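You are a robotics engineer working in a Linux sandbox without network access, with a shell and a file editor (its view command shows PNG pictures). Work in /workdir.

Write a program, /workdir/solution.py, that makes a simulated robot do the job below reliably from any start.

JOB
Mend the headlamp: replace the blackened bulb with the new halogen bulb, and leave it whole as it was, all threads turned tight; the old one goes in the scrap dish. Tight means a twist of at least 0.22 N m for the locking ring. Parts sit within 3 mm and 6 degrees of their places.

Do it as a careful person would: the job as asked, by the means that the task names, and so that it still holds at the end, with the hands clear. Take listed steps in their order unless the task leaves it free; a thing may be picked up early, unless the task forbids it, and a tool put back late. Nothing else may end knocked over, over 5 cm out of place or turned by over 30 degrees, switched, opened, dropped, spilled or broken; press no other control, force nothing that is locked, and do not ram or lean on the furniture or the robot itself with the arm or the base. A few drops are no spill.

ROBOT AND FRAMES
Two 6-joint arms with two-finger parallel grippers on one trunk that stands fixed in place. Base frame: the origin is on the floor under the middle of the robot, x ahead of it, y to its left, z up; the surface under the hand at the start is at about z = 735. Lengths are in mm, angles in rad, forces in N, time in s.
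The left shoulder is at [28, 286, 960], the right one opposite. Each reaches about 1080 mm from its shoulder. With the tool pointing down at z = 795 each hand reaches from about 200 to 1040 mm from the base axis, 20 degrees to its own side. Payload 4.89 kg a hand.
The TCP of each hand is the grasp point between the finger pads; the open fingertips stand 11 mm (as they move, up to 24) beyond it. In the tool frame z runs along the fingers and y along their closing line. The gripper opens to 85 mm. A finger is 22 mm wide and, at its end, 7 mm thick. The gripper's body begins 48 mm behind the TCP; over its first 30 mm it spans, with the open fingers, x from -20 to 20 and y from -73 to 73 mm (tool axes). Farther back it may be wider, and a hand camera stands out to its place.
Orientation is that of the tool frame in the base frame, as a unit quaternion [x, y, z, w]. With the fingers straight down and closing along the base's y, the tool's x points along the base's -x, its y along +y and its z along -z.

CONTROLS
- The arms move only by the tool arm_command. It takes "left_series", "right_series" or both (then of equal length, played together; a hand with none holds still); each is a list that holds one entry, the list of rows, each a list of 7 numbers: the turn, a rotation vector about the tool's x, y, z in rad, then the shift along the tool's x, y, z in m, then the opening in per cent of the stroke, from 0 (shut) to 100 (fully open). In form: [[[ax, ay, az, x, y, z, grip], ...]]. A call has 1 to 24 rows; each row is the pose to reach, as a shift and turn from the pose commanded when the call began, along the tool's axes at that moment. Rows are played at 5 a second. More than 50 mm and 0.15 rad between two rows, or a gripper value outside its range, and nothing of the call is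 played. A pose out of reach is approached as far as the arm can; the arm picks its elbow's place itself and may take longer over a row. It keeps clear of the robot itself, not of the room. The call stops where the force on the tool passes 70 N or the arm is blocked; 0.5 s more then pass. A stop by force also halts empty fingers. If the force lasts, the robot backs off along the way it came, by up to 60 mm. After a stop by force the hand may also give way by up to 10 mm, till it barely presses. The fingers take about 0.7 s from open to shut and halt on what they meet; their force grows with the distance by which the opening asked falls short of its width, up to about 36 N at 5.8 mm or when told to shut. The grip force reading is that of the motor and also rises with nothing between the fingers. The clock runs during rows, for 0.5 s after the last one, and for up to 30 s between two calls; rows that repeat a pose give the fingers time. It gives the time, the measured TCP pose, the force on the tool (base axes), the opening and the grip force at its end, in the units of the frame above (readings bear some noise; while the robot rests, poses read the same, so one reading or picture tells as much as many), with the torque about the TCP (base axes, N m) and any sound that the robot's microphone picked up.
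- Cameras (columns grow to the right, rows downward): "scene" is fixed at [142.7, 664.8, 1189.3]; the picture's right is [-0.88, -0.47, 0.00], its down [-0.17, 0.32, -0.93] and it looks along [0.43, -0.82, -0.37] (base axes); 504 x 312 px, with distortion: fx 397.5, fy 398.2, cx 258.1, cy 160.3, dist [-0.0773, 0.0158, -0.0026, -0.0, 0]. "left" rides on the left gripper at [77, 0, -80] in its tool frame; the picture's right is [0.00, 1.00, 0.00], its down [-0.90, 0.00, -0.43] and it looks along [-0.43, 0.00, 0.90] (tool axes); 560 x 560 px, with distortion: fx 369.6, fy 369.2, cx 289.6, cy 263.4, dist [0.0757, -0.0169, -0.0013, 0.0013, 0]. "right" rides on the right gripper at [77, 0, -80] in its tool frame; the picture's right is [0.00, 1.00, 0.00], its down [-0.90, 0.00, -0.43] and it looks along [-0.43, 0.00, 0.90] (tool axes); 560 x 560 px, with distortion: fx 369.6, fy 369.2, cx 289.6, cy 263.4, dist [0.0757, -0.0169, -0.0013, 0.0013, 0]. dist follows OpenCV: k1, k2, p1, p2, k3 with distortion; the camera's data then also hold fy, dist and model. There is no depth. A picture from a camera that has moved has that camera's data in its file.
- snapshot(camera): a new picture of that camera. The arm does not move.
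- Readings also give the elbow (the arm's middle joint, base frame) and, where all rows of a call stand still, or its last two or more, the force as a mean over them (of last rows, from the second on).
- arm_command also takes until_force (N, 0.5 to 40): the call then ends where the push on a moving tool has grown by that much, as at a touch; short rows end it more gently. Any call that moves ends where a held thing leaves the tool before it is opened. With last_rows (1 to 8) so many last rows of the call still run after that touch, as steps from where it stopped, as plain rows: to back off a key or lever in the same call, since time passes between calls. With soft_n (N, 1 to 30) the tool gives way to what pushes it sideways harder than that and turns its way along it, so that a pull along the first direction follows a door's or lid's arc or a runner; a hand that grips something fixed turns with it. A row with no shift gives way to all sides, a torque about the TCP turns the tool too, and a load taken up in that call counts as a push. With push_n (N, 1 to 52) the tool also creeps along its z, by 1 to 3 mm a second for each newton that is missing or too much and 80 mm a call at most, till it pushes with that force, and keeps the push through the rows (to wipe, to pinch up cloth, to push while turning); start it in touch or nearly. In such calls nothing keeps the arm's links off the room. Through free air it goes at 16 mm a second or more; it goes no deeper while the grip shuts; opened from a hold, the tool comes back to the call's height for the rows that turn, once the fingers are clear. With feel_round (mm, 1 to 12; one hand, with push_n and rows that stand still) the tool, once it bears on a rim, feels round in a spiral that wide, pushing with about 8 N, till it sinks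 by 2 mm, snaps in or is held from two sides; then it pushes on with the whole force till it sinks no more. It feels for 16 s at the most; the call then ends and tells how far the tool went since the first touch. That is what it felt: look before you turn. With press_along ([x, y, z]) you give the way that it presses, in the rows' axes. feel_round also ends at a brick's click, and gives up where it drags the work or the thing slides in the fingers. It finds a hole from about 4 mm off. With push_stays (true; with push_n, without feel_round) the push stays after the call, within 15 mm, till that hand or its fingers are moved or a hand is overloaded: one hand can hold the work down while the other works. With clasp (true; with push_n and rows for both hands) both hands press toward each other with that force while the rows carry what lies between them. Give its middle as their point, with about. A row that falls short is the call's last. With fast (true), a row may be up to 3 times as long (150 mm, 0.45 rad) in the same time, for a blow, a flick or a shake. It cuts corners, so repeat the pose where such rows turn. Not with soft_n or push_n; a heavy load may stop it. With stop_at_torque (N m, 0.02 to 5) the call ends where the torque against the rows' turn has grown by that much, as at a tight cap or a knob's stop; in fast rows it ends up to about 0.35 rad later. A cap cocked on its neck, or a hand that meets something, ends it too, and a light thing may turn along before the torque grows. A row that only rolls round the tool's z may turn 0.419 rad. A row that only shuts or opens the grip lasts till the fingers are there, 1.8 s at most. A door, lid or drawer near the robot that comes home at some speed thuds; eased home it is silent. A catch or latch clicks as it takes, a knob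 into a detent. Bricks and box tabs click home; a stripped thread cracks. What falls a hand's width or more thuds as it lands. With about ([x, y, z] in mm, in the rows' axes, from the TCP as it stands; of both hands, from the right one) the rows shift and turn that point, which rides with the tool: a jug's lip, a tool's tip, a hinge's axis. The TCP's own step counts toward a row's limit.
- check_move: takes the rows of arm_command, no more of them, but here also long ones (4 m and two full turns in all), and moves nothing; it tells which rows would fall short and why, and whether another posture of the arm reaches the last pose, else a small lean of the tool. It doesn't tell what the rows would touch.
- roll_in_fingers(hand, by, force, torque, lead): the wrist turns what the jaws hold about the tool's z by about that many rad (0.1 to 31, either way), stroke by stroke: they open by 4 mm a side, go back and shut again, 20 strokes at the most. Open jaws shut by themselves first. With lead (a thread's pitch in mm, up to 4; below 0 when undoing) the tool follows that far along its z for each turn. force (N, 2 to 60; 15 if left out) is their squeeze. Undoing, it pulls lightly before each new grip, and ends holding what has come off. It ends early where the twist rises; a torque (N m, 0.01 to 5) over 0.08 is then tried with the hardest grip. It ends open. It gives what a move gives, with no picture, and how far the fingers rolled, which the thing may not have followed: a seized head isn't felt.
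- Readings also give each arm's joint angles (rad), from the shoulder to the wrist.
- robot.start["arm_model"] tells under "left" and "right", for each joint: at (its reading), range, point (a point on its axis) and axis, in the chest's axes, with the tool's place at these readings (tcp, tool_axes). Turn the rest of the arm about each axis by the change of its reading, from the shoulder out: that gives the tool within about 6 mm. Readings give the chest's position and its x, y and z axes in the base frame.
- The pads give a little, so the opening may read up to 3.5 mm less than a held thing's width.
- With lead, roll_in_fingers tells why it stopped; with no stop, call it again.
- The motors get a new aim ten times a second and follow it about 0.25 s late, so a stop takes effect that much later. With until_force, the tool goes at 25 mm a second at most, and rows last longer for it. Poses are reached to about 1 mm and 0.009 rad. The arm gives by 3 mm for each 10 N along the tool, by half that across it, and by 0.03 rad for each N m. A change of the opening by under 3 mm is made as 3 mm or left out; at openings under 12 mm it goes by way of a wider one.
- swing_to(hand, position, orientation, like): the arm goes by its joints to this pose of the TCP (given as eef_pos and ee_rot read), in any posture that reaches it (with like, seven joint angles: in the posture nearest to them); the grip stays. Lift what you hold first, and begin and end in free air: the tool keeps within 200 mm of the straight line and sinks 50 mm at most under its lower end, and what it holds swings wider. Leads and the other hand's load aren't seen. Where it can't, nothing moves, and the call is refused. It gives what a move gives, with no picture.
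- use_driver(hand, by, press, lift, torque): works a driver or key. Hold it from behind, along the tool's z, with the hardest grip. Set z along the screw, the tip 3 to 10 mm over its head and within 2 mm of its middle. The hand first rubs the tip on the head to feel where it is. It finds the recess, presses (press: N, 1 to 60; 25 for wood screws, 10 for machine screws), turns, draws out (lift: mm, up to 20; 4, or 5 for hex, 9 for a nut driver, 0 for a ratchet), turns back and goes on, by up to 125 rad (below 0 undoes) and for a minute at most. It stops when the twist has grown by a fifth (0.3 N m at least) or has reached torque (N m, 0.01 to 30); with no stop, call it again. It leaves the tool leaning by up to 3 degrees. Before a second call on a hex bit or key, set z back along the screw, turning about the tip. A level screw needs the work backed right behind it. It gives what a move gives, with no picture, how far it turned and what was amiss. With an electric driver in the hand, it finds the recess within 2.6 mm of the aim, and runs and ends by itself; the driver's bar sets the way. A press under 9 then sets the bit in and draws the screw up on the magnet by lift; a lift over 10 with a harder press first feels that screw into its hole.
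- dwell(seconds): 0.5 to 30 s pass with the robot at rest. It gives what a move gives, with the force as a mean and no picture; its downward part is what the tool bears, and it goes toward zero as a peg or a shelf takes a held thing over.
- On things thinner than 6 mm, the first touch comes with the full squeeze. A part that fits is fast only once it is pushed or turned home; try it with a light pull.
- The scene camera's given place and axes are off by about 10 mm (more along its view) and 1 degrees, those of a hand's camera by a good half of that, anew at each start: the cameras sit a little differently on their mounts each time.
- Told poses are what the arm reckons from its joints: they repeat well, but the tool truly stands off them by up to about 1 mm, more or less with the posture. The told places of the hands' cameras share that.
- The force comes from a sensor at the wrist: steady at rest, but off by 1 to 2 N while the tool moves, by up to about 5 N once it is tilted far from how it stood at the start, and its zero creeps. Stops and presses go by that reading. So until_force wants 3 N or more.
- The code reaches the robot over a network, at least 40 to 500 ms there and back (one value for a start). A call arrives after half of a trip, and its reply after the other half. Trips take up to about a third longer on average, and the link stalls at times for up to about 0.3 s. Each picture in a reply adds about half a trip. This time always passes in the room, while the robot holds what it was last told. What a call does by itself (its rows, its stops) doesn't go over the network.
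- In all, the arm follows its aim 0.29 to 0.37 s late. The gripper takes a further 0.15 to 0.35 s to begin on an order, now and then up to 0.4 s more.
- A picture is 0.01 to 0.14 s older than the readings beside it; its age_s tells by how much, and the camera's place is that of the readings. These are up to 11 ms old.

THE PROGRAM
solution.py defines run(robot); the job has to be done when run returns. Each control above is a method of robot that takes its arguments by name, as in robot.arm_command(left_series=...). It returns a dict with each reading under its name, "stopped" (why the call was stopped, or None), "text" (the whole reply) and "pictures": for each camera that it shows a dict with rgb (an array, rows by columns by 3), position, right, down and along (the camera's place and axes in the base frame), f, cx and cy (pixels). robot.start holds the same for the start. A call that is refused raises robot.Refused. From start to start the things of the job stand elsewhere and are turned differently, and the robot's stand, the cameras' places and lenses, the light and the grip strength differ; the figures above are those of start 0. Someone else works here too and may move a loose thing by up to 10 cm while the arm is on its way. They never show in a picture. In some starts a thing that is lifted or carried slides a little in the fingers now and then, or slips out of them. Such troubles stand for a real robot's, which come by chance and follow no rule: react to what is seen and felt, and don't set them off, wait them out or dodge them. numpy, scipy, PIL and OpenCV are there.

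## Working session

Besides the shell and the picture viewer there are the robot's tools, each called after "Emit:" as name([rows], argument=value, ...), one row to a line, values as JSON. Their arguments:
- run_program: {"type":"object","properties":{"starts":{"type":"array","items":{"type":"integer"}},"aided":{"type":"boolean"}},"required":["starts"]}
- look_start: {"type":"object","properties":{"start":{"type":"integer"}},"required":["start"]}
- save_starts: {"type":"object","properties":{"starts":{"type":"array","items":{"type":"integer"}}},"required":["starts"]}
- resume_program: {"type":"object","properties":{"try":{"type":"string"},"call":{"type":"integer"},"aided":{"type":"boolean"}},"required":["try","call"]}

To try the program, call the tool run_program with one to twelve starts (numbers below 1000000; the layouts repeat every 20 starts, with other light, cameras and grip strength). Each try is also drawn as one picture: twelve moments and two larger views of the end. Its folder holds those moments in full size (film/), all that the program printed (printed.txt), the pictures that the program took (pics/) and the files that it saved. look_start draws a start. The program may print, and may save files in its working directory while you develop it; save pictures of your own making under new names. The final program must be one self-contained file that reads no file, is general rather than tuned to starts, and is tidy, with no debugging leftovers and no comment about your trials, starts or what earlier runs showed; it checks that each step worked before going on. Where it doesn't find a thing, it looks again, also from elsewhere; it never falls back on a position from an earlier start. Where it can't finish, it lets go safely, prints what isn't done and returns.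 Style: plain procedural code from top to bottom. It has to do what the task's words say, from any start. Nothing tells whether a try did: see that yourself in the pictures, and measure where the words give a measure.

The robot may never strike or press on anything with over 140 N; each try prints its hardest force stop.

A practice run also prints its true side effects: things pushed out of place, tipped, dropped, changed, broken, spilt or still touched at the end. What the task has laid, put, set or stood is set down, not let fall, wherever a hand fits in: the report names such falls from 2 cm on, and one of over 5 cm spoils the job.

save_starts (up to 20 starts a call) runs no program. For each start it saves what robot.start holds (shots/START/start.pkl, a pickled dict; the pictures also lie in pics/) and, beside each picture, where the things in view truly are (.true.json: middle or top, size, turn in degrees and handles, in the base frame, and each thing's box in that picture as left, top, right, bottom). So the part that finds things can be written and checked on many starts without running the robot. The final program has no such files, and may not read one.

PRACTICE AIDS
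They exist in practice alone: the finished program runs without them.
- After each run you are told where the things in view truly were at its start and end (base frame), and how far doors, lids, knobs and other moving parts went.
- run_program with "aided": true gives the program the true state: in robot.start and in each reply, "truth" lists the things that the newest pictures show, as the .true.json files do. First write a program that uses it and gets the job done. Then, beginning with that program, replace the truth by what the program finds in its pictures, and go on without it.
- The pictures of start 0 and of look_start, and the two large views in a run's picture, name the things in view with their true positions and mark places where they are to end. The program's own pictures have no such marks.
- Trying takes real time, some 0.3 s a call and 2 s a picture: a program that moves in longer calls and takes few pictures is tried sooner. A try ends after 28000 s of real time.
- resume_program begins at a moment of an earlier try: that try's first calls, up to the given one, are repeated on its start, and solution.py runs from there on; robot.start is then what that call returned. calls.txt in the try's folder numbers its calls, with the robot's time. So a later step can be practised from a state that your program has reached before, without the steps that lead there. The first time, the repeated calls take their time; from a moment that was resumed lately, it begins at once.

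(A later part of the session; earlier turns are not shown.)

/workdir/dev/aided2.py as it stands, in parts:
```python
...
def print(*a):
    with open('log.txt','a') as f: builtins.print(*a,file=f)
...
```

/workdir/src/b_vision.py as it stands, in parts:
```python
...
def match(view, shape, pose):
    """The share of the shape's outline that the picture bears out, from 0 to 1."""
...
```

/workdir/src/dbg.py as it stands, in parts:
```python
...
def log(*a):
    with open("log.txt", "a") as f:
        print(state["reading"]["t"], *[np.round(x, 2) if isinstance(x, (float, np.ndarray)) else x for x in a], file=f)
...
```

Emit:
run_program(starts=[0,4,6,8,12,13,14,15])

```text
start 0: the program ran to its end; ended at 505 s after 208 calls; force stops 0; side effects: none; picture: runs/019_start0/film.png
truly, at the start (base frame, mm): headlamp unit middle [515.0, -85.0, 777.0], turned -90.0 degrees; halogen bulb middle [521.0, -263.0, 785.0], turned -105.0 degrees; rubber dust cap middle [515.0, -85.0, 835.0], turned -90.0 degrees; scrap dish top [589.0, 203.0, 739.0], turned -88.0 degrees; bulb block middle [520.0, -264.0, 764.0], turned -105.0 degrees; scrap dish middle [589.0, 203.0, 748.0], turned -88.0 degrees; headlamp leaflet middle [790.0, -104.0, 868.0], turned -95.0 degrees
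truly, at the end (base frame, mm): headlamp unit middle [515.0, -85.0, 777.0], turned -90.0 degrees; pressure collar middle [515.0, -84.0, 826.0], turned -91.0 degrees; rubber dust cap middle [515.0, -85.0, 835.0], turned -90.0 degrees; blackened bulb middle [593.0, 191.0, 756.0], turned 31.0 degrees; scrap dish top [589.0, 203.0, 739.0], turned -88.0 degrees; bulb block middle [520.0, -264.0, 764.0], turned -105.0 degrees
The headlamp is mended.

start 4: the program ran to its end; ended at 545 s after 201 calls; force stops 0; side effects: none; picture: runs/019_start4/film.png
truly, at the start (base frame, mm): 
truly, at the end (base frame, mm): headlamp unit middle [415.0, 15.0, 777.0], turned -90.0 degrees; locking ring middle [415.0, 15.0, 823.0], turned 88.0 degrees; rubber dust cap middle [415.0, 15.0, 835.0], turned -90.0 degrees; blackened bulb middle [515.0, 281.0, 756.0], turned 30.0 degrees; scrap dish top [514.0, 291.0, 739.0], turned -92.0 degrees; scrap dish middle [514.0, 291.0, 748.0], turned -92.0 degrees; bulb block middle [457.0, -232.0, 764.0], turned -64.0 degrees; teal work t-shirt middle [704.0, 446.0, 778.0], its own corners (two of the hem, then the upper outer ends) [[579.0, 445.0, 744.0], [727.0, 459.0, 742.0], [613.0, 332.0, 737.0], [622.0, 507.0, 736.0]], the middle of its top edge [841.0, 415.0, 742.0], 14% lying open
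The headlamp is mended.

start 6: the program ran to its end; ended at 555 s after 201 calls; force stops 0; side effects: none; picture: runs/019_start6/film.png
truly, at the start (base frame, mm): 
truly, at the end (base frame, mm): headlamp unit middle [515.0, -85.0, 777.0], turned -90.0 degrees; locking ring middle [515.0, -85.0, 823.0], turned -76.0 degrees; rubber dust cap middle [515.0, -85.0, 835.0], turned -90.0 degrees; blackened bulb middle [626.0, 178.0, 756.0], turned 39.0 degrees; scrap dish top [613.0, 186.0, 739.0], turned -96.0 degrees; bulb block middle [569.0, -311.0, 764.0], turned -71.0 degrees
The headlamp is mended.

start 8: the program ran to its end; ended at 565 s after 201 calls; force stops 0; side effects: none; picture: runs/019_start8/film.png
truly, at the start (base frame, mm): headlamp unit middle [415.0, -85.0, 777.0], turned -90.0 degrees; halogen bulb middle [449.0, -277.0, 785.0], turned -103.0 degrees; rubber dust cap middle [415.0, -85.0, 835.0], turned -90.0 degrees; scrap dish top [486.0, 186.0, 739.0], turned -84.0 degrees; headlamp leaflet middle [668.0, -43.0, 868.0], turned -92.0 degrees; scrap dish middle [486.0, 186.0, 748.0], turned -84.0 degrees
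truly, at the end (base frame, mm): headlamp unit middle [414.0, -85.0, 777.0], turned -91.0 degrees; rubber dust cap middle [414.0, -85.0, 835.0], turned -89.0 degrees; blackened bulb middle [491.0, 172.0, 756.0], turned 32.0 degrees; scrap dish top [486.0, 186.0, 739.0], turned -84.0 degrees; bulb block middle [448.0, -278.0, 764.0], turned -103.0 degrees
The headlamp is mended.

start 12: the program ran to its end; ended at 578 s after 202 calls; force stops 0; side effects: none; picture: runs/019_start12/film.png
truly, at the start (base frame, mm): headlamp unit middle [415.0, -35.0, 777.0], turned -90.0 degrees; halogen bulb middle [464.0, -279.0, 785.0], turned -56.0 degrees; rubber dust cap middle [415.0, -35.0, 835.0], turned -90.0 degrees; scrap dish top [489.0, 243.0, 739.0], turned -94.0 degrees; headlamp leaflet middle [715.0, -75.0, 868.0], turned -94.0 degrees; bulb block middle [464.0, -280.0, 764.0], turned -56.0 degrees; scrap dish middle [489.0, 243.0, 748.0], turned -94.0 degrees
truly, at the end (base frame, mm): headlamp unit middle [414.0, -35.0, 777.0], turned -90.0 degrees; pressure collar middle [414.0, -35.0, 826.0], turned -100.0 degrees; locking ring middle [414.0, -35.0, 823.0], turned 147.0 degrees; rubber dust cap middle [414.0, -35.0, 835.0], turned -89.0 degrees; blackened bulb middle [492.0, 232.0, 755.0], turned 17.0 degrees; scrap dish top [489.0, 243.0, 739.0], turned -94.0 degrees; bulb block middle [464.0, -280.0, 764.0], turned -56.0 degrees; scrap dish middle [489.0, 243.0, 748.0], turned -94.0 degrees; teal work t-shirt middle [704.0, 396.0, 778.0], its own corners (two of the hem, then the upper outer ends) [[579.0, 395.0, 744.0], [727.0, 409.0, 742.0], [613.0, 282.0, 737.0], [622.0, 457.0, 736.0]], the middle of its top edge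 [841.0, 365.0, 742.0], 14% lying open
The headlamp is mended.

start 13: the program ran to its end; ended at 537 s after 200 calls; force stops 0; side effects: none; picture: runs/019_start13/film.png
truly, at the start (base frame, mm): 
truly, at the end (base frame, mm): headlamp unit middle [515.0, 15.0, 777.0], turned -90.0 degrees; rubber dust cap middle [515.0, 15.0, 835.0], turned -90.0 degrees; blackened bulb middle [588.0, 297.0, 756.0], turned 29.0 degrees; scrap dish top [585.0, 307.0, 739.0], turned -96.0 degrees; bulb block middle [578.0, -262.0, 764.0], turned -74.0 degrees; scrap dish middle [585.0, 307.0, 748.0], turned -96.0 degrees
The headlamp is mended.

start 14: the program ran to its end; ended at 570 s after 214 calls; force stops 0; side effects: none; picture: runs/019_start14/film.png
truly, at the start (base frame, mm): 
truly, at the end (base frame, mm): headlamp unit middle [465.0, 15.0, 777.0], turned -90.0 degrees; rubber dust cap middle [465.0, 15.0, 835.0], turned -90.0 degrees; blackened bulb middle [543.0, 290.0, 756.0], turned 27.0 degrees; scrap dish top [536.0, 303.0, 739.0], turned -99.0 degrees; scrap dish middle [536.0, 303.0, 748.0], turned -99.0 degrees; bulb block middle [531.0, -241.0, 764.0], turned -69.0 degrees
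Trying to fit the pressure collar: the fingers missed the pressure collar.
The headlamp is mended.

start 15: the program ran to its end; ended at 540 s after 201 calls; force stops 0; side effects: none; picture: runs/019_start15/film.png
truly, at the start (base frame, mm): headlamp unit middle [415.0, -35.0, 777.0], turned -90.0 degrees; halogen bulb middle [514.0, -213.0, 785.0], turned -106.0 degrees; rubber dust cap middle [415.0, -35.0, 835.0], turned -90.0 degrees; scrap dish top [484.0, 248.0, 739.0], turned -91.0 degrees; bulb block middle [513.0, -213.0, 764.0], turned -106.0 degrees; headlamp leaflet middle [690.0, -53.0, 868.0], turned -93.0 degrees; scrap dish middle [484.0, 248.0, 748.0], turned -91.0 degrees; teal work t-shirt middle [704.0, 396.0, 778.0], its own corners (two of the hem, then the upper outer ends) [[579.0, 395.0, 744.0], [727.0, 409.0, 742.0], [613.0, 282.0, 737.0], [622.0, 457.0, 736.0]], the middle of its top edge [841.0, 365.0, 742.0], 14% lying open
truly, at the end (base frame, mm): headlamp unit middle [415.0, -35.0, 777.0], turned -90.0 degrees; rubber dust cap middle [415.0, -35.0, 835.0], turned -95.0 degrees; blackened bulb middle [489.0, 237.0, 756.0], turned 33.0 degrees; scrap dish top [484.0, 248.0, 739.0], turned -91.0 degrees; scrap dish middle [484.0, 248.0, 748.0], turned -91.0 degrees; bulb block middle [513.0, -213.0, 764.0], turned -106.0 degrees; teal work t-shirt middle [704.0, 396.0, 778.0], its own corners (two of the hem, then the upper outer ends) [[579.0, 395.0, 744.0], [727.0, 409.0, 742.0], [613.0, 282.0, 737.0], [622.0, 457.0, 736.0]], the middle of its top edge [841.0, 365.0, 742.0], 14% lying open
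The headlamp is mended.
```

```bash
cd /workdir; cat > tmp/sum.py <<'E'
import sys,re,glob,numpy as np
def nums(s): return [float(x) for x in re.findall(r'-?\d+\.?\d*(?:e-?\d+)?',s)]
for d in sorted(sum([glob.glob(a) for a in sys.argv[1:]],[]),key=lambda s:(s.split('_start')[0],int(s.split('start')[1]))):
    L=open(d+'/log.txt').read().split('\n'); out=[]; lo={}; last={}
    for l in L:
        w=l.split(' ',1)
        if len(w)<2: continue
        t,r=w
        if r.startswith('TROUBLE'): out.append(f'\n    !! {t} {r[8:]}\n   ')
        elif r.startswith('felt'): out.append('FELT '+r[5:].split(']')[0]+']')
        elif r.startswith('touch'):
            n=nums(r); nm=r.split('[')[0].split()[-1]
            if abs(n[2])>1.2: out.append(f'touch {nm} {n[2]}')
        elif r.startswith('press'): out.append('P'+r.split()[1]+('s' if 'snap' in r else ''))
        elif r.startswith('roll'):
            m=re.match(r'roll (.*?) (-?[\d.]+) \[',r); out.append(f"R{float(m[2]):.1f}{'' if m[1]=='None' else ':'+m[1][:14]}")
        elif r.startswith('pulled'): out.append('pop' if 'pop' in r else 'nopop')
        elif r.startswith(('track','in hand','calibrate')):
            m=re.match(r'(track|in hand|calibrate) (\D+) ([\d.]+) \[(.*?)\](.*)',r); k=m[1][0]+':'+m[2].split()[-1]; q=float(m[3]); lo[k]=min(lo.get(k,1),q); n=nums(m[4])
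            if m[1]=='in hand':
                a=nums(m[5])
                if abs(n[0])>2 or abs(n[2]-18)>2.5 or abs(a[0])>2: out.append(f'HAND {t} {m[2]} q{q} {n} {a[0]}')
            if m[1]=='track' and m[2] in('headlamp','bulb block','scrap dish') and q>.57:
                if m[2] in last and np.hypot(n[0]-last[m[2]][0],n[1]-last[m[2]][1])>(16 if m[2]=='scrap dish' or float(t)<60 else 3): out.append(f'MOVED {t} {m[2]} {last[m[2]][:2]}->{n[:2]}')
                last[m[2]]=n
    print(d[5:],' '.join(out),'| low:',' '.join(f'{k}={v}' for k,v in lo.items() if v<0.68))
E
python3 tmp/sum.py 'runs/019_*'; grep -n -B12 -A14 TROUBLE runs/019_start14/log.txt | cut -c1-160
```

```text
019_start0 MOVED 70.4 headlamp [516.3, -91.98]->[513.73, -85.64] pop R-14.0 R-4.7:it has come of touch bulb -1.37 R15.7:the twist at t touch cap 1.3 P18s | low: t:headlamp=0.56 t:dish=0.57 i:bulb=0.64
019_start4 pop R-14.0 R-1.9:it has come of touch bulb -1.65 R15.6:the twist at t P18 P30s | low: 
019_start6 MOVED 63.1 headlamp [516.72, -87.37]->[514.56, -85.24] pop R-14.0 R-4.7:it has come of touch ring 7.1 FELT locking ring [ 1.12 -0.23  0.3 ] R15.7:the twist at t touch cap 1.3 P18s | low: i:cap=0.63 i:ring=0.63 i:bulb=0.65
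019_start8 MOVED 62.6 headlamp [417.57, -81.7]->[414.93, -85.21] pop R-14.0 R-4.9:it has come of touch bulb -1.63 R15.8:the twist at t touch cap 1.6 P18 P30s | low: t:dish=0.51 i:ring=0.63 i:bulb=0.64
019_start12 MOVED 62.8 headlamp [406.32, -30.33]->[415.37, -34.34] pop R-14.0 R-4.9:it has come of touch bulb -3.28 R17.0 R0.5:the twist at t P18 P30s | low: i:ring=0.58 i:collar=0.65 i:bulb=0.55
019_start13 pop R-14.0 R-4.9:it has come of HAND 219.5 locking ring q0.7 [-0.5, 0.01, 1.8, 1.0] -0.04 R15.8:the twist at t HAND 518.6 dust cap q0.74 [-0.01, -0.06, 1.8, 1.0] 0.0 touch cap 1.3 P18s | low: t:dish=0.62 i:ring=0.67 i:bulb=0.6
019_start14 pop R-14.0 R-4.9:it has come of 
    !! 382.5 fit the pressure collar the fingers missed the pressure collar
    touch ring 7.0 FELT locking ring [ 0.15 -0.07  0.1 ] R15.8:the twist at t HAND 545.5 dust cap q0.76 [0.53, 0.01, 1.78, 1.0] 0.24 touch cap 1.8 P18 P30s | low: t:dish=0.61 i:ring=0.61 i:bulb=0.53
019_start15 pop touch cap -1.52 R-14.0 R-4.9:it has come of HAND 219.9 locking ring q0.74 [-0.89, -0.01, 1.989, 1.0] 0.47 HAND 350.5 new bulb q0.65 [-0.38, 0.01, 1.83, 1.0] -0.22 R15.9:the twist at t touch cap 1.4 P18 P30s | low: i:ring=0.64 i:bulb=0.65
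97-360.0 v037 right [463.2  15.8 867. ]
98-360.0 track headlamp 0.79 [464.22  14.69 735.  ] 0.16
99-364.6 touch new bulb [ 0.1  0.  -0.1] [0.2, -0.1, -0.1] stopped in row 7 (right hand): the force on the tool changed by as much as was asked; the commanded p
100-370.6 v038 right [464.4  14.3 899.6]
101-370.6 track headlamp 0.78 [464.19  14.69 735.  ] 0.24
102-370.6 track new bulb 0.76 [464.16  14.59 763.06] 0.44
103-370.6 ===== fit the pressure collar
104-374.0 v039 right [306.6 103.6 887.8]
105-374.0 track pressure collar 0.78 [306.88 103.89 735.  ] -0.0
106-376.2 v040 right [306.9 104.  813. ]
107-376.2 track pressure collar 0.85 [306.95 103.86 735.  ] -0.0
108-382.5 grasp pressure collar 0.0 [-0.05  0.14  0.1 ] [0.3, 0.2, -0.1]
109:382.5 TROUBLE fit the pressure collar the fingers missed the pressure collar
110-390.2 v041 right [307.4 103.8 886.9]
111-390.2 track pressure collar 0.87 [277.9  177.53 735.  ] 0.0
112-392.6 v042 right [277.7 177.7 887.4]
113-392.6 track pressure collar 0.8 [278.13 176.62 735.  ] 0.0
114-394.8 v043 right [277.7 176.3 813.5]
115-394.8 track pressure collar 0.85 [278.61 176.7  735.  ] 0.0
116-400.9 grasp pressure collar 32.5 [-0.11  0.1   0.  ] [0.3, -0.3, 0.0]
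117-405.5 in hand pressure collar 0.76 [-0.2  0.  18. ] [0.1 0. ]
118-405.5 v044 right [465.4  15.3 886.6]
119-405.5 track headlamp 0.8 [464.19  14.64 735.  ] 0.14
120-408.2 in hand pressure collar 0.72 [-0.35 -0.05 18.  ] [ 0.13 -0.  ]
121-408.2 v045 right [464.2  15.1 868.5]
122-408.2 track headlamp 0.81 [464.16  14.59 735.  ] 0.17
123-412.8 touch pressure collar [ 0.24  0.85 -0.2 ] [0.7, -0.2, 0.7] stopped in row 7 (right hand): the force on the tool changed by as much as was asked; the c
```

```bash
cd /workdir && wc -l src/*.py && cat src/a_head.py src/b_vision.py
```

```text
  139 src/a_head.py
  236 src/b_vision.py
  272 src/c_motion.py
  323 src/d_job.py
   13 src/dbg.py
  983 total
"""Replace the blackened bulb of a headlamp with the new halogen bulb.

The right hand takes off the dust cap, the locking ring and the pressure collar, the left hand lays
the old bulb in the scrap dish, and the right hand fits the new bulb and puts the parts back.
Things are found by their colour and measured by fitting their outlines to the hand cameras' pictures.
Lengths are in mm. A pose is a pair (position, rotation matrix) in the base frame.
"""
import cv2
import numpy as np
from scipy.spatial.transform import Rotation

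TABLE = 735.0
EYE = np.eye(3)
UP = np.array([0.0, 0.0, 1.0])
DOWN = np.diag([-1.0, 1.0, -1.0])
SEEN, SURE = 0.57, 0.7
MOUNT_SLACK = [6, 6, 8, 0.012, 0.012, 0.012]
CELL = 4.0
GRID = np.stack(np.meshgrid(np.arange(140, 960, CELL), np.arange(-760, 760, CELL), [TABLE], indexing="ij"), -1)[:, :, 0]


# ---------------------------------------------------------------- geometry

def turn(vector):
    return Rotation.from_rotvec(vector).as_matrix()


def yaw(angle):
    return turn([0, 0, angle])


def pitch(angle):
    return turn([0, angle, 0])


def unit(v):
    return v / np.maximum(np.linalg.norm(v, axis=-1, keepdims=True), 1e-9)


def wrap(angle, period=2 * np.pi):
    return (angle + period / 2) % period - period / 2


def heading(v):
    return np.arctan2(v[1], v[0])


def apart(a, b):
    """Level distance between two points."""
    return np.hypot(a[0] - b[0], a[1] - b[1])


def lean(rot):
    """Angle between a thing's axis and the vertical."""
    return np.arccos(np.clip(rot[2, 2], -1, 1))


def align(a, b):
    """The smallest rotation that takes direction a to direction b."""
    axis = np.cross(a, b)
    if np.linalg.norm(axis) < 1e-6:
        return EYE if a @ b > 0 else pitch(np.pi)
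    return turn(unit(axis) * np.arctan2(np.linalg.norm(axis), a @ b))


def fingertip(opening):
    """How far the fingertips stand beyond the TCP."""
    return np.sqrt(57.05 ** 2 - (opening / 2 - 5) ** 2) - 32.0


def rectangle(half_x, half_y, z):
    corners = [(-half_x, -half_y, z), (half_x, -half_y, z), (half_x, half_y, z), (-half_x, half_y, z)]
    return [(corners[i], corners[i - 1]) for i in range(4)]


def blade(a, b):
    return [((*a, 66), (*a, 79.2)), ((*b, 66), (*b, 79.2)), ((*a, 80.2), (*b, 80.2))]


def stack(*parts):
    """One shape made of several, each given with the height of its foot."""
    whole = dict(rims=[], lines=[], tubes=[], hidden=[], boxes=[])
    for shape, dz in parts:
        whole["rims"] += [(r, z + dz) for r, z in shape.get("rims", [])]
        whole["lines"] += [[(x, y, z + dz) for x, y, z in line] for line in shape.get("lines", [])]
        for key in ("tubes", "hidden", "boxes"):
            whole[key] += [(*solid[:-2], solid[-2] + dz, solid[-1] + dz) for solid in shape.get(key, [])]
    return whole


def bulk(shape):
    """A shape without edges: it only hides others."""
    return dict(hidden=shape.get("tubes", []) + shape.get("hidden", []), boxes=shape.get("boxes", []))


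# ---------------------------------------------------------------- the things of the job
# A shape stands on z = 0. Its edges are rims (radius, z), lines and the flanks of its tubes; tubes and
# hidden tubes (bore, radius, z0, z1) and boxes (x, y, half x, half y, z0, z1) hide what lies behind them.

UNIT = dict(lines=rectangle(85, 85, 19.3), boxes=[(0, 0, 85, 85, 0, 19.3)],
            rims=[(78.3, 21.5), (78.3, 26.8), (31.8, 71), (26.8, 83.5), (24, 83.5)],
            hidden=[(0, 78.3, 21.5, 26.8), (0, 76, 24, 34), (0, 70, 30, 43), (0, 60, 40, 53), (0, 48, 50, 61),
                    (0, 36, 58, 67), (13, 31.8, 66, 71), (13, 25, 60, 76), (24, 26.8, 71, 83.5)])
CAP = dict(rims=[(35.6, 1), (35.45, 28.4), (26.65, 48.2), (9.95, 66.9)],
           tubes=[(0, 35.6, 1, 28.4), (0, 26.9, 28.4, 48.2)], hidden=[(0, 8.3, 46, 66.6)])
RING = dict(rims=[(30.85, -0.5), (30.6, 17), (22, 32.7), (16.6, 32.6), (16.85, 13.9)],
            tubes=[(26.8, 30.85, -0.5, 17), (16.6, 22, 17, 32.6)], hidden=[(17, 30, 13.9, 17.5)])
COLLAR = dict(rims=[(22.7, -0.5), (23.1, 3.4), (16.25, 18.6), (13.3, 18.7), (13.3, 0.8)],
              tubes=[(13.3, 23.1, -0.5, 3.4), (13.3, 16.25, 3.4, 18.6)])
BULB = dict(rims=[(7.3, 9.6), (21.9, 54.2), (11.95, 53.7), (11.9, 65.5)],
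            lines=blade((8.4, -3.9), (8.4, 3.9)) + blade((-8.4, -3.9), (-8.4, 3.9)) + blade((-3.9, 8.6), (3.9, 8.6)),
            tubes=[(0, 7.3, 9.6, 38), (0, 11.9, 53.7, 64)],
            hidden=[(0, 12, 38, 50), (0, 19, 46, 53), (0, 21.9, 52.5, 54.2), (0, 11.9, 60, 65.5)],
            boxes=[(8.4, 0, 0.8, 3.9, 65.5, 80.2), (-8.4, 0, 0.8, 3.9, 65.5, 80.2), (0, 8.6, 3.9, 0.8, 65.5, 80.2)])
BLOCK = dict(lines=rectangle(40, 40, 3.6) + rectangle(27.05, 27.05, 57.5),
             boxes=[(0, 0, 40, 40, 0, 3.6), (0, 0, 27.05, 27.05, 0, 57.5)])
DISH = dict(lines=rectangle(55, 65, 24.5) + rectangle(49, 59, 4),
            boxes=[(x, y, 3 if x else 55, 3 if y else 65, 0, 24) for x, y in ((52, 0), (-52, 0), (0, 62), (0, -62))])
BULB_IN_BLOCK = 9.7

# patch: its colour, the height of that and its inner and outer radius. period: the turn after which it looks the same.
# seat: height of the foot on the headlamp. hold: height of the TCP over the foot. width: between the pads.
# profile: the corners (radius, z) of a part's outer form.
A_BULB = dict(shape=BULB, radius=45, height=80.2, seat=28, hold=82, width=23.4,
              profile=[(1, 0), (7.3, 7), (22.5, 52), (22.5, 55), (11.9, 65.5), (9.5, 80.2)])
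THINGS = {
    "headlamp": dict(shape=UNIT, patch=("wood", 20, 80, 105), period=np.pi / 2, radius=115, height=84),
    "bulb block": dict(shape=BLOCK, patch=("wood", 25, 0, 42), period=np.pi / 2, radius=57, height=90),
    "scrap dish": dict(shape=DISH, patch=("red", 15, 25, 62), period=np.pi, radius=85, height=26),
    "dust cap": dict(shape=CAP, patch=("black", 25, 0, 34), radius=35.5, height=66.6, seat=66, hold=78, width=19.5,
                     profile=[(35.5, 0), (35.5, 27.8), (26.2, 48.2), (9.9, 66.6)]),
    "locking ring": dict(shape=RING, patch=("blue", 16, 15, 31), radius=31, height=32.6, seat=72, hold=42, width=44.8,
                         profile=[(30.75, 0), (30.75, 16.4), (22.4, 32.6)]),
    "pressure collar": dict(shape=COLLAR, patch=("brass", 6, 10, 23), radius=23, height=18.7, seat=82, hold=30, width=32.3,
                            profile=[(23.1, 0), (23.1, 3.4), (16.25, 18.7)]),
    "old bulb": A_BULB,
    "new bulb": A_BULB,
}


# ---------------------------------------------------------------- seeing

def make_view(picture, mount, tool, opening):
    """A picture with its camera; mount is the camera's offset (shift, turn) from its told place."""
    u, _, vt = np.linalg.svd(np.array([picture["right"], picture["down"], picture["along"]], float).T)
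    rgb = cv2.GaussianBlur(picture["rgb"].astype(np.float32) / 255, (0, 0), 0.8)
    return dict(place=np.array(picture["position"], float), axes=u @ vt, mount=mount, tool=tool, opening=opening,
                lens=(picture["f"], picture["fy"], picture["cx"], picture["cy"]), dist=np.array(picture["dist"], float),
                rgb=rgb, image=np.sqrt(rgb), covered=np.zeros(rgb.shape[:2], np.uint8))


def camera(view, change=0.0):
    mount = view["mount"] + change
    return view["place"] + view["axes"] @ mount[:3], view["axes"] @ turn(mount[3:])


def project(view, points, change=0.0):
    place, axes = camera(view, change)
    q = (points - place) @ axes
    depth = np.maximum(q[..., 2], 1.0)
    x, y = np.clip(q[..., 0] / depth, -1.2, 1.2), np.clip(q[..., 1] / depth, -1.2, 1.2)
    r = x * x + y * y
    k1, k2, p1, p2, k3 = view["dist"]
    fx, fy, cx, cy = view["lens"]
    return np.stack([fx * (x * k + 2 * p1 * x * y + p2 * (r + 2 * x * x)) + cx,
                     fy * (y * k + p1 * (r + 2 * y * y) + 2 * p2 * x * y) + cy], -1)


def sample(image, uv):
    grid = uv.reshape(-1, uv.shape[-2], 2).astype(np.float32)
    return cv2.remap(image, grid, None, cv2.INTER_LINEAR, borderMode=cv2.BORDER_REPLICATE).reshape(*uv.shape[:-1], -1)


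def in_sight(view, points):
    """Which points lie in the picture, hidden neither by the fingers nor by what they hold."""
    tcp, axes = view["tool"]
    eye, p = (camera(view)[0] - tcp) @ axes, (points - tcp) @ axes
    half, tip = view["opening"] / 2, fingertip(view["opening"])
    uv = project(view, points)
    size = np.array(view["covered"].shape[::-1])
    seen = ((uv > 3) & (uv < size - 4)).all(-1)
    u, v = np.moveaxis(np.clip(uv, 0, size - 1).astype(int), -1, 0)
    seen &= view["covered"][v, u] == 0
    for x in (13.0, 6.0, 0.0, -6.0, -13.0):
        s = (x - eye[0]) / np.minimum(p[..., 0] - eye[0], -1e-6)
        y, z = abs(eye[1] + s * (p[..., 1] - eye[1])), eye[2] + s * (p[..., 2] - eye[2])
        back = half + 10 + 0.6 * np.clip(tip - 8 - z, 0, 70)
        seen &= ~((s < 1.03) & (z < tip + 2) & (y < back) & ((y > half - 1.5) | (z < tip - 52)))
    return seen


def inside(shape, p, margin=0.4):
    r, z = np.hypot(p[..., 0], p[..., 1]), p[..., 2]
    hit = np.zeros(r.shape, bool)
    for bore, radius, z0, z1 in shape.get("tubes", []) + shape.get("hidden", []):
        hit |= (r < radius - margin) & (r >= bore + margin * (bore > 0)) & (z > z0 + margin) & (z < z1 - margin)
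    for x, y, dx, dy, z0, z1 in shape.get("boxes", []):
        hit |= (abs(p[..., 0] - x) < dx - margin) & (abs(p[..., 1] - y) < dy - margin) & (z > z0 + margin) & (z < z1 - margin)
    return hit


def outline(shape, eye):
    """Points and directions along the edges of a shape that an eye sees, in the shape's frame."""
    points, ways = [], []
    for r, z in shape.get("rims", []):
        a = np.linspace(0, 2 * np.pi, int(np.clip(2.5 * r, 24, 90)), endpoint=False)
        points.append(np.stack([r * np.cos(a), r * np.sin(a), z + 0 * a], 1))
        ways.append(np.stack([-np.sin(a), np.cos(a), 0 * a], 1))
    lines, far = list(shape.get("lines", [])), np.hypot(eye[0], eye[1])
    for _, r, z0, z1 in shape.get("tubes", []):
        if far > r and z1 - z0 > 4:
            for a in heading(eye) + np.array([-1, 1]) * np.arccos(r / far):
                lines.append([(r * np.cos(a), r * np.sin(a), z) for z in (z0, z1)])
    for a, b in np.array(lines, float).reshape(-1, 2, 3):
        count = int(np.clip(np.linalg.norm(b - a) / 2.2, 2, 24))
        points.append(a + np.linspace(0.12, 0.88, count)[:, None] * (b - a))
        ways.append(np.tile(unit(b - a), (count, 1)))
    points, ways = np.concatenate(points), np.concatenate(ways)
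    rays = points[:, None] + unit(eye - points)[:, None] * np.geomspace(0.8, 170, 48)[:, None]
    seen = ~inside(shape, rays).any(1)
    return points[seen], ways[seen]


def edges_in_view(view, shape, pose):
    """The shape's edge points that show in the picture: base frame, pixels, and normals in the picture."""
    pos, rot = pose
    points, ways = outline(shape, (camera(view)[0] - pos) @ rot)
    points, ways = points @ rot.T + pos, ways @ rot.T
    seen = in_sight(view, points)
    points, ways = points[seen], ways[seen]
    uv = project(view, points)
    along = unit(project(view, points + 0.5 * ways) - uv)
    return points, uv, np.stack([-along[:, 1], along[:, 0]], 1)


def nearest_edges(view, uv, normal, reach):
    """For each point, the way along its normal to an edge of the picture, and how clear that edge is."""
    d = np.arange(-reach - 1, reach + 1.01, 0.5)
    profile = sample(view["image"], uv[:, None] + d[:, None] * normal[:, None])
    slope, d = np.linalg.norm(profile[:, 2:] - profile[:, :-2], axis=2), d[1:-1]
    peak = (slope[:, 1:-1] >= slope[:, 2:]) & (slope[:, 1:-1] > slope[:, :-2])
    merit = peak * np.minimum(slope[:, 1:-1], 0.1) * np.exp(-(d[1:-1] / reach) ** 2)
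    i, j = np.arange(len(uv)), merit.argmax(1) + 1
    a, b, c = slope[i, j - 1], slope[i, j], slope[i, j + 1]
    shift = d[j] + np.clip(0.25 * (a - c) / np.minimum(a - 2 * b + c, -1e-6), -0.5, 0.5)
    return shift, np.where(merit.max(1) > 0, np.clip((b - 0.012) / 0.05, 0, 1), 0)


def edge_maps(view):
    """The picture's edge strength for each of twelve directions of the normal."""
    if "edges" not in view:
        gx, gy = cv2.Sobel(view["image"], cv2.CV_32F, 1, 0) / 8, cv2.Sobel(view["image"], cv2.CV_32F, 0, 1) / 8
        xx, yy, xy = (gx * gx).sum(2), (gy * gy).sum(2), (gx * gy).sum(2)
        a = (np.arange(12) * np.pi / 6).astype(np.float32)[:, None, None]
        across = np.sqrt(2.5 * np.maximum((xx - yy) * np.cos(a) + 2 * xy * np.sin(a) - 0.6 * (xx + yy), 0))
        view["edges"] = np.clip((across - 0.008) / 0.04, 0, 1)
    return view["edges"]


def directions(normal):
    return np.round(np.arctan2(normal[:, 1], normal[:, 0]) / np.pi * 12).astype(int) % 12


def best_shift(view, uv, normal, span):
    """The shift in pixels, up to span, that puts most of the points on edges."""
    maps = edge_maps(view)
    total = np.zeros((2 * span + 1, 2 * span + 1), np.float32)
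    for k, (u, v) in zip(directions(normal), np.round(uv).astype(int)):
        u0, u1 = max(u - span, 0), min(u + span + 1, maps.shape[2])
        v0, v1 = max(v - span, 0), min(v + span + 1, maps.shape[1])
        total[v0 - v + span:v1 - v + span, u0 - u + span:u1 - u + span] += maps[k, v0:v1, u0:u1]
    total = cv2.GaussianBlur(total, (0, 0), 1.0)
    v, u = np.unravel_index(total.argmax(), total.shape)
    return np.array([u - span, v - span], float)


def match(view, shape, pose):
    """The share of the shape's outline that the picture bears out, from 0 to 1."""
    _, uv, normal = edges_in_view(view, shape, pose)
    if len(uv) < max(20, 0.25 * len(outline(shape, (camera(view)[0] - pose[0]) @ pose[1])[0])):
        return 0.0
    shift, clear = nearest_edges(view, uv, normal, 3)
    u, v = np.round(uv + shift[:, None] * normal).astype(int).T
    return float(np.mean(np.minimum(2 * edge_maps(view)[directions(normal), v, u], 1) * (clear > 0) / (1 + (shift / 1.5) ** 4)))


def fit(views, shape, pose, slack, reaches, axes=EYE, pivot=0.0, mount_slack=None):
    """Move a shape till its outline lies on the pictures' edges; gives its pose and the poorest match.

    slack is how freely it may shift along and turn about the axes, round the point at height pivot.
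    Edges are sought within each of the reaches (pixels) in turn. With mount_slack the camera is fitted too.
    """
    slack = np.r_[slack, np.zeros(6) if mount_slack is None else mount_slack]
    free, moved = np.flatnonzero(slack), np.zeros(12)
    pos, rot = np.array(pose[0], float), pose[1]
    for reach in reaches:
        middle = pos + pivot * rot[:, 2]
        normal_matrix, pull = np.eye(len(free)), -moved[free] / slack[free]
        for view in views:
            points, uv, normal = edges_in_view(view, shape, (pos, rot))
            if len(uv) < 20:
                continue
            if reach > 10:
                jump = best_shift(view, uv, normal, reach)
                shift, weight = nearest_edges(view, uv + jump, normal, 4)
                shift, weight = shift + normal @ jump, weight / (1 + (shift / 3) ** 2) ** 2
            else:
                shift, weight = nearest_edges(view, uv, normal, reach)
                weight = weight / (1 + (2 * shift / reach) ** 2) ** 2
            columns = []
            for step in 1e-3 * np.diag(slack)[free]:
                tried = points + axes @ step[:3] + np.cross(axes @ step[3:6], points - middle)
                columns.append(1e3 * ((project(view, tried, step[6:]) - uv) * normal).sum(1))
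            weighted = np.array(columns) * 0.3 * weight
            normal_matrix += weighted @ np.array(columns).T
            pull += weighted @ shift
        step = np.zeros(12)
        step[free] = np.linalg.solve(normal_matrix, pull) * slack[free]
        moved += step
        rot = turn(axes @ step[3:6]) @ rot
        pos = middle + axes @ step[:3] - pivot * rot[:, 2]
        for view in views:
            view["mount"] = view["mount"] + step[6:]
    return (pos, rot), min(match(view, shape, (pos, rot)) for view in views)


def colour_masks(view):
    """Which pixels have each of the things' colours, judged against the grey of the table."""
    if "colours" not in view:
        logs = np.log(view["rgb"] + 0.02)
        plain = (np.ptp(logs, axis=2) < 0.25) & (logs[..., 1] > -1.2)
        r, g, b = np.moveaxis(logs - np.median(logs[plain] if plain.any() else logs.reshape(-1, 3), 0), 2, 0)
        warm, sunny, bright = r - g, g - b, np.maximum(np.maximum(r, g), b)
        view["colours"] = dict(red=(warm > 0.3) & (sunny < 0.5 * warm),
                               wood=(warm > 0.08) & (sunny > 0.12) & (warm > 0.4 * sunny) & (warm < 1.6 * sunny),
                               brass=(sunny > 0.2) & (warm < 0.55 * sunny) & (bright > -0.4),
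                               blue=(b - r > 0.25) & (b - g > 0.18), black=bright < -0.6,
                               bare=(abs(warm) < 0.12) & (abs(sunny) < 0.14) & (abs(bright) < 0.5)
                               & (edge_maps(view).max(0) < 0.25))
    return view["colours"]


def colour_map(view, colour, height=0.0):
    """Where over the table's grid the picture shows a colour at a given height."""
    points = GRID + height * UP
    mask = colour_masks(view)[colour].astype(np.float32)
    return sample(mask, project(view, points))[..., 0] * in_sight(view, points)


def sightings(view, patch):
    """Places on the table where the picture shows such a patch of colour, the likeliest first."""
    colour, height, inner, outer = patch
    steps = np.arange(-int((outer + 30) / CELL), int((outer + 30) / CELL) + 1) * CELL
    r = np.hypot(*np.meshgrid(steps, steps))
    on, off = (r >= inner) & (r <= outer), ((r > outer + 15) & (r < outer + 30)) | (r < inner - 25)
    score = cv2.filter2D(colour_map(view, colour, height), -1, on / on.sum() - off / off.sum())
    places = []
    while len(places) < 5 and score.max() > 0.15:
        places.append(GRID[np.unravel_index(score.argmax(), score.shape)])
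        score[np.linalg.norm(GRID - places[-1], axis=2) < outer] = 0
    return places


def detect(view, thing, shape):
    """The best pose of a thing that stands on the table anywhere in the picture, and its match."""
    best, period = (None, 0.0), thing.get("period", 0.0)
    slack = [30, 30, 0, 0, 0, 0.2 if period else 0]
    for place in sightings(view, thing["patch"]):
        for angle in np.arange(-period / 2, period / 2 - 0.01, np.pi / 12) if period else [0.0]:
            found = fit([view], shape, (place, yaw(angle)), slack, [20, 6, 4, 3])
            if found[1] > best[1] and apart(found[0][0], place) < 35:
                best = found
    return best
```

```bash
cd /workdir && cat src/c_motion.py
```

```text
# ---------------------------------------------------------------- what is known while the job runs

state = {}      # the robot, its last reading, the sounds heard, the map of bare table
arms = {}       # per hand: commanded pose, grip, camera mount, the part held and its pose in the tool frame
places = {}     # last known pose of each thing
carrier = {}    # for a part that sits in its seat: the thing that carries it


def begin(robot):
    for memory in (state, arms, places, carrier):
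        memory.clear()
    state.update(robot=robot, reading=robot.start, heard="", bare=np.zeros(GRID.shape[:2], bool), bulb_turn=None)
    for hand in ("left", "right"):
        arms[hand] = dict(aim=measured(hand), trust=1, grip=100.0, mount=np.zeros(6), calibrated=False, holds=None, held=None)
    carrier.update({name: "headlamp" for name in ("old bulb", "pressure collar", "locking ring", "dust cap")})
    carrier["new bulb"] = "bulb block"


def require(condition, trouble):
    if not condition:
        raise RuntimeError(trouble)


def measured(hand):
    reading = state["reading"]
    return np.array(reading[hand + "_eef_pos"], float), Rotation.from_quat(reading[hand + "_ee_rot"]).as_matrix()


def opening(hand):
    return state["reading"][hand + "_opening"]


def seat_height(name, base):
    return BULB_IN_BLOCK if base == "bulb block" else THINGS[name]["seat"]


def parts_on(base):
    return [name for name in carrier if carrier[name] == base]


def full_shape(name, without=None):
    """A thing together with the parts that it carries."""
    return stack((THINGS[name]["shape"], 0), *[({**THINGS[part]["shape"], "lines": []}, seat_height(part, name))
                                               for part in parts_on(name) if part != without])


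def hull(name, pose):
    """Points all round a part."""
    a = np.linspace(0, 2 * np.pi, 24, endpoint=False)
    points = [np.stack([r * np.cos(a), r * np.sin(a), z + 0 * a], 1) for r, z in THINGS[name]["profile"]]
    return np.concatenate(points) @ pose[1].T + pose[0]


def held_pose(hand, tool=None):
    (pos, rot), (offset, twist) = tool or measured(hand), arms[hand]["held"]
    return pos + rot @ offset, rot @ twist


def note_hold(hand, pose):
    pos, rot = measured(hand)
    arms[hand]["held"] = rot.T @ (pose[0] - pos), rot.T @ pose[1]


def tool_for(hand, pose):
    """The pose of the tool that brings the held part to a given pose."""
    offset, twist = arms[hand]["held"]
    rot = pose[1] @ twist.T
    return pose[0] - rot @ offset, rot


# ---------------------------------------------------------------- moving

def take_reading(hand, reply, disturbed):
    """Keep a reply; after a stop or a press the hand's commanded pose is taken from the reading."""
    state["reading"] = reply
    state["heard"] += " " + str(reply.get("heard") or "")
    if disturbed:
        arms[hand].update(aim=measured(hand), trust=0)


def check_hold(hand):
    name = arms[hand]["holds"]
    if name and abs(opening(hand) - THINGS[name]["width"]) > 7:
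        places[name] = held_pose(hand)
        arms[hand]["holds"] = None
        raise RuntimeError(f"the {name} slipped out of the fingers")


def rows_to(hand, pos, rot, step):
    start, axes = arms[hand]["aim"]
    shift, twist = axes.T @ (pos - start), Rotation.from_matrix(axes.T @ rot).as_rotvec()
    count = max(1, int(np.ceil(max(np.linalg.norm(shift) / step, np.linalg.norm(twist) / 0.14))))
    return [[*map(float, np.r_[twist, shift / 1000] * i / count), arms[hand]["grip"]] for i in range(1, count + 1)]


def move(hand, pos=None, rot=None, gap=None, step=40.0, rest=0, **options):
    """Go straight to a pose, with the fingers gap mm apart; gives why it was stopped, or None."""
    arm = arms[hand]
    pos, rot = arm["aim"][0] if pos is None else np.array(pos, float), arm["aim"][1] if rot is None else rot
    if gap is not None:
        arm["grip"] = float(np.clip(gap / 0.85, 0, 100))
    while True:
        rows = rows_to(hand, pos, rot, step)
        last = len(rows) + rest <= 24
        rows = rows + rows[-1:] * rest if last else rows[:min(len(rows) - 1, 24)]
        reply = state["robot"].arm_command(**{hand + "_series": [rows]}, **options)
        start, axes = arm["aim"]
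        arm["aim"] = start + axes @ np.array(rows[-1][3:6]) * 1000, axes @ turn(rows[-1][:3])
        take_reading(hand, reply, reply["stopped"] or "push_n" in options)
        check_hold(hand)
        if last or reply["stopped"]:
            return reply["stopped"]


def fly(hand, pos=None, rot=None, gap=None):
    """A move through free air, where the reading also corrects the record of the commanded pose."""
    arm = arms[hand]
    stopped = move(hand, pos, rot, gap, rest=1)
    (aim_pos, aim_rot), (now_pos, now_rot) = arm["aim"], measured(hand)
    short = np.linalg.norm(now_pos - aim_pos)
    arm["trust"] = 1 if short > 2.5 else min(arm["trust"] + 1, 3)
    arm["aim"] = (aim_pos + (now_pos - aim_pos) / arm["trust"],
                  turn(Rotation.from_matrix(now_rot @ aim_rot.T).as_rotvec() / arm["trust"]) @ aim_rot)
    require(not stopped and short < 15, f"the {hand} hand did not get where it was sent")


def within_reach(hand, *poses):
    """Whether the arm can go through these poses in turn."""
    start, axes = arms[hand]["aim"]
    rows = [[*map(float, np.r_[Rotation.from_matrix(axes.T @ rot).as_rotvec(), axes.T @ (pos - start) / 1000]),
             arms[hand]["grip"]] for pos, rot in poses]
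    return "fall short" not in state["robot"].check_move(**{hand + "_series": [rows]})["text"]


def clear_height(hand, rot):
    """The height of the TCP at which the hand and its load pass over all the things."""
    top = max([THINGS["bulb block"]["height"]] + [THINGS[n]["seat"] + THINGS[n]["height"] for n in parts_on("headlamp")])
    name = arms[hand]["holds"]
    hangs = -hull(name, held_pose(hand, (np.zeros(3), rot)))[:, 2].min() if name else 0
    return TABLE + top + 14 + max(hangs, 30)


def rise(hand):
    pos, rot = arms[hand]["aim"]
    if pos[2] < clear_height(hand, rot) - 2:
        fly(hand, [pos[0], pos[1], clear_height(hand, rot)])


def unwind(hand):
    """Turn the wrist back from near the end of its range."""
    roll = state["reading"][hand + "_joint angles"][6]
    if abs(roll) > 1.9:
        fly(hand, rot=arms[hand]["aim"][1] @ yaw(-0.6 * roll))


def travel(hand, pos, rot, gap=None):
    """Go up and over the things to above a place, and no lower than that place."""
    rise(hand)
    unwind(hand)
    fly(hand, [pos[0], pos[1], max(pos[2], clear_height(hand, rot))], rot, gap)


def stand_aside(hand):
    rise(hand)
    pos = arms[hand]["aim"][0]
    travel(hand, [min(pos[0], 480), pos[1], max(pos[2], 1040)], DOWN, 85)
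    travel(hand, [400, 460 if hand == "left" else -460, 1100], DOWN)


# ---------------------------------------------------------------- finding things

def look(hand):
    """Take a picture with a hand's camera, and measure in it how a held part sits in the fingers."""
    arm = arms[hand]
    view = make_view(state["robot"].snapshot(camera=hand)["pictures"][hand], arm["mount"], measured(hand), opening(hand))
    name = arm["holds"]
    if name:
        shape, pivot, axes = THINGS[name]["shape"], THINGS[name]["hold"] - 18, view["tool"][1]
        pose, spin = held_pose(hand), 0.03 if shape is BULB else 0
        best = fit([view], shape, pose, [2, 0.4, 0, 0.002, 0.004, spin], [12, 5, 3, 2], axes, pivot)
        for tip in (0.0, -0.15, 0.15, -0.3, 0.3):
            middle, rot = pose[0] + pivot * pose[1][:, 2], turn(tip * axes[:, 1]) @ pose[1]
            slid = fit([view], shape, (middle - pivot * rot[:, 2], rot), [8, 0.4, 8, 0.02, 0.15, 3 * spin],
                       [36, 12, 6, 4, 3, 2], axes, pivot)
            best = slid if slid[1] > best[1] + 0.06 else best
            if best[1] > 0.62:
                break
        log("in hand", name, best[1], axes.T @ (best[0][0] + pivot * best[0][1][:, 2] - view["tool"][0]), np.degrees(axes.T @ best[0][1][:, 2])[:2])
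        if best[1] > 0.4:
            note_hold(hand, best[0])
        cover = cv2.convexHull(project(view, hull(name, held_pose(hand))).astype(np.int32))
        cv2.fillConvexPoly(view["covered"], cover, 1)
        view["covered"] = cv2.dilate(view["covered"], np.ones((9, 9), np.uint8))
    keep(view, hand)
    return view


def bulb_turn(view, shape, pose):
    """Turn a bulb's pose about its axis till the three blades fit the picture."""
    blades = {**bulk(shape), "lines": BULB["lines"]}
    tries = [fit([view], shape, (pose[0], pose[1] @ yaw(angle)), [0.2, 0.2, 0, 0, 0, 0.08], [4, 2], pose[1])[0]
             for angle in np.radians(np.arange(0, 360, 8))]
    return max(tries, key=lambda tried: match(view, blades, tried))


def track(view, name):
    """Measure a thing anew at or near its last known place; tells whether the picture shows it."""
    thing, base = THINGS[name], carrier.get(name)
    if base:
        if not track(view, base):
            return False
        height = seat_height(name, base)
        shape = stack((thing["shape"], 0), (bulk(full_shape(base, without=name)), -height))
        pose, score = fit([view], {**shape, "lines": []}, (places[base][0] + height * UP, EYE), [1, 1, 0.4, 0.005, 0.005, 0], [5, 3, 2])
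        if thing["shape"] is BULB and score > SEEN:
            pose = bulb_turn(view, shape, pose)
    else:
        shape, (pos, rot) = full_shape(name), places[name]
        pose, score = fit([view], shape, ([pos[0], pos[1], TABLE], yaw(heading(rot[:, 0]))),
                          [20, 20, 0, 0, 0, 0.1 if "period" in thing else 0], [24, 8, 5, 3, 2])
        if score < SURE and "patch" in thing:
            elsewhere = detect(view, thing, shape)
            if elsewhere[1] > score + 0.05 and apart(elsewhere[0][0], pos) < 160:
                pose, score = elsewhere
    log("track", name, score, pose[0], np.degrees(heading(pose[1][:, 0])))
    if score > SEEN:
        places[name] = pose
    return score > SEEN


def search(hand, name):
    """Look for a thing from one high place after another; what is seen must show again from above it."""
    side = 1 if hand == "left" else -1
    lookouts = [(400, 130 * side), (400, -130 * side), (400, 380 * side), (520, 0), (300, 0), (520, 300 * side)]
    if name in places:
        lookouts.sort(key=lambda spot: apart(spot, places[name][0] - [100, 0, 0]))
    for x, y in lookouts:
        travel(hand, [x, y, 1150], DOWN)
        view = look(hand)
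        state["bare"] |= colour_map(view, "bare") > 0.5
        pose, score = detect(view, THINGS[name], full_shape(name))
        log("search", name, score, pose and pose[0])
        if score > SEEN and pose[0][0] < 820:
            travel(hand, [np.clip(pose[0][0] - 30, 300, 700), pose[0][1], 1050], DOWN)
            places[name] = pose
            if track(look(hand), name) and apart(places[name][0], pose[0]) < 25:
                return
            del places[name]
    raise RuntimeError(f"the {name} is nowhere to be seen")


def calibrate(hand):
    """Find how a hand's camera really sits, from views of the headlamp with the wrist turned."""
    if "headlamp" not in places:
        search(hand, "headlamp")
    shape, views, score = full_shape("headlamp"), [], 0.0
    pose = places["headlamp"]
    for dx, dy, z, angle in ((-40, 0, 300, 0), (0, 70, 240, 0), (0, 0, 190, 1.6), (0, 0, 180, 0), (0, 0, 190, -1.6)):
        travel(hand, pose[0] + [dx, dy, z], yaw(angle) @ DOWN, 85)
        views.append({**look(hand), "mount": views[-1]["mount"] if views else arms[hand]["mount"]})
        pose, score = fit(views, shape, pose, [10, 10, 0, 0, 0, 0.05], [30, 14, 8, 5], mount_slack=MOUNT_SLACK)
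        if score < 0.45:
            break
    pose, score = fit(views, shape, pose, [10, 10, 0, 0, 0, 0.05], [4, 3, 2, 2], mount_slack=MOUNT_SLACK)
    log("calibrate", hand, score, pose[0], np.degrees(heading(pose[1][:, 0])), views[0]["mount"] * [1, 1, 1, 1e3, 1e3, 1e3])
    if score < SEEN:
        del places["headlamp"]
        raise RuntimeError(f"the {hand} camera's pictures of the headlamp do not agree")
    places["headlamp"] = pose
    arms[hand].update(mount=views[0]["mount"], calibrated=True)
```

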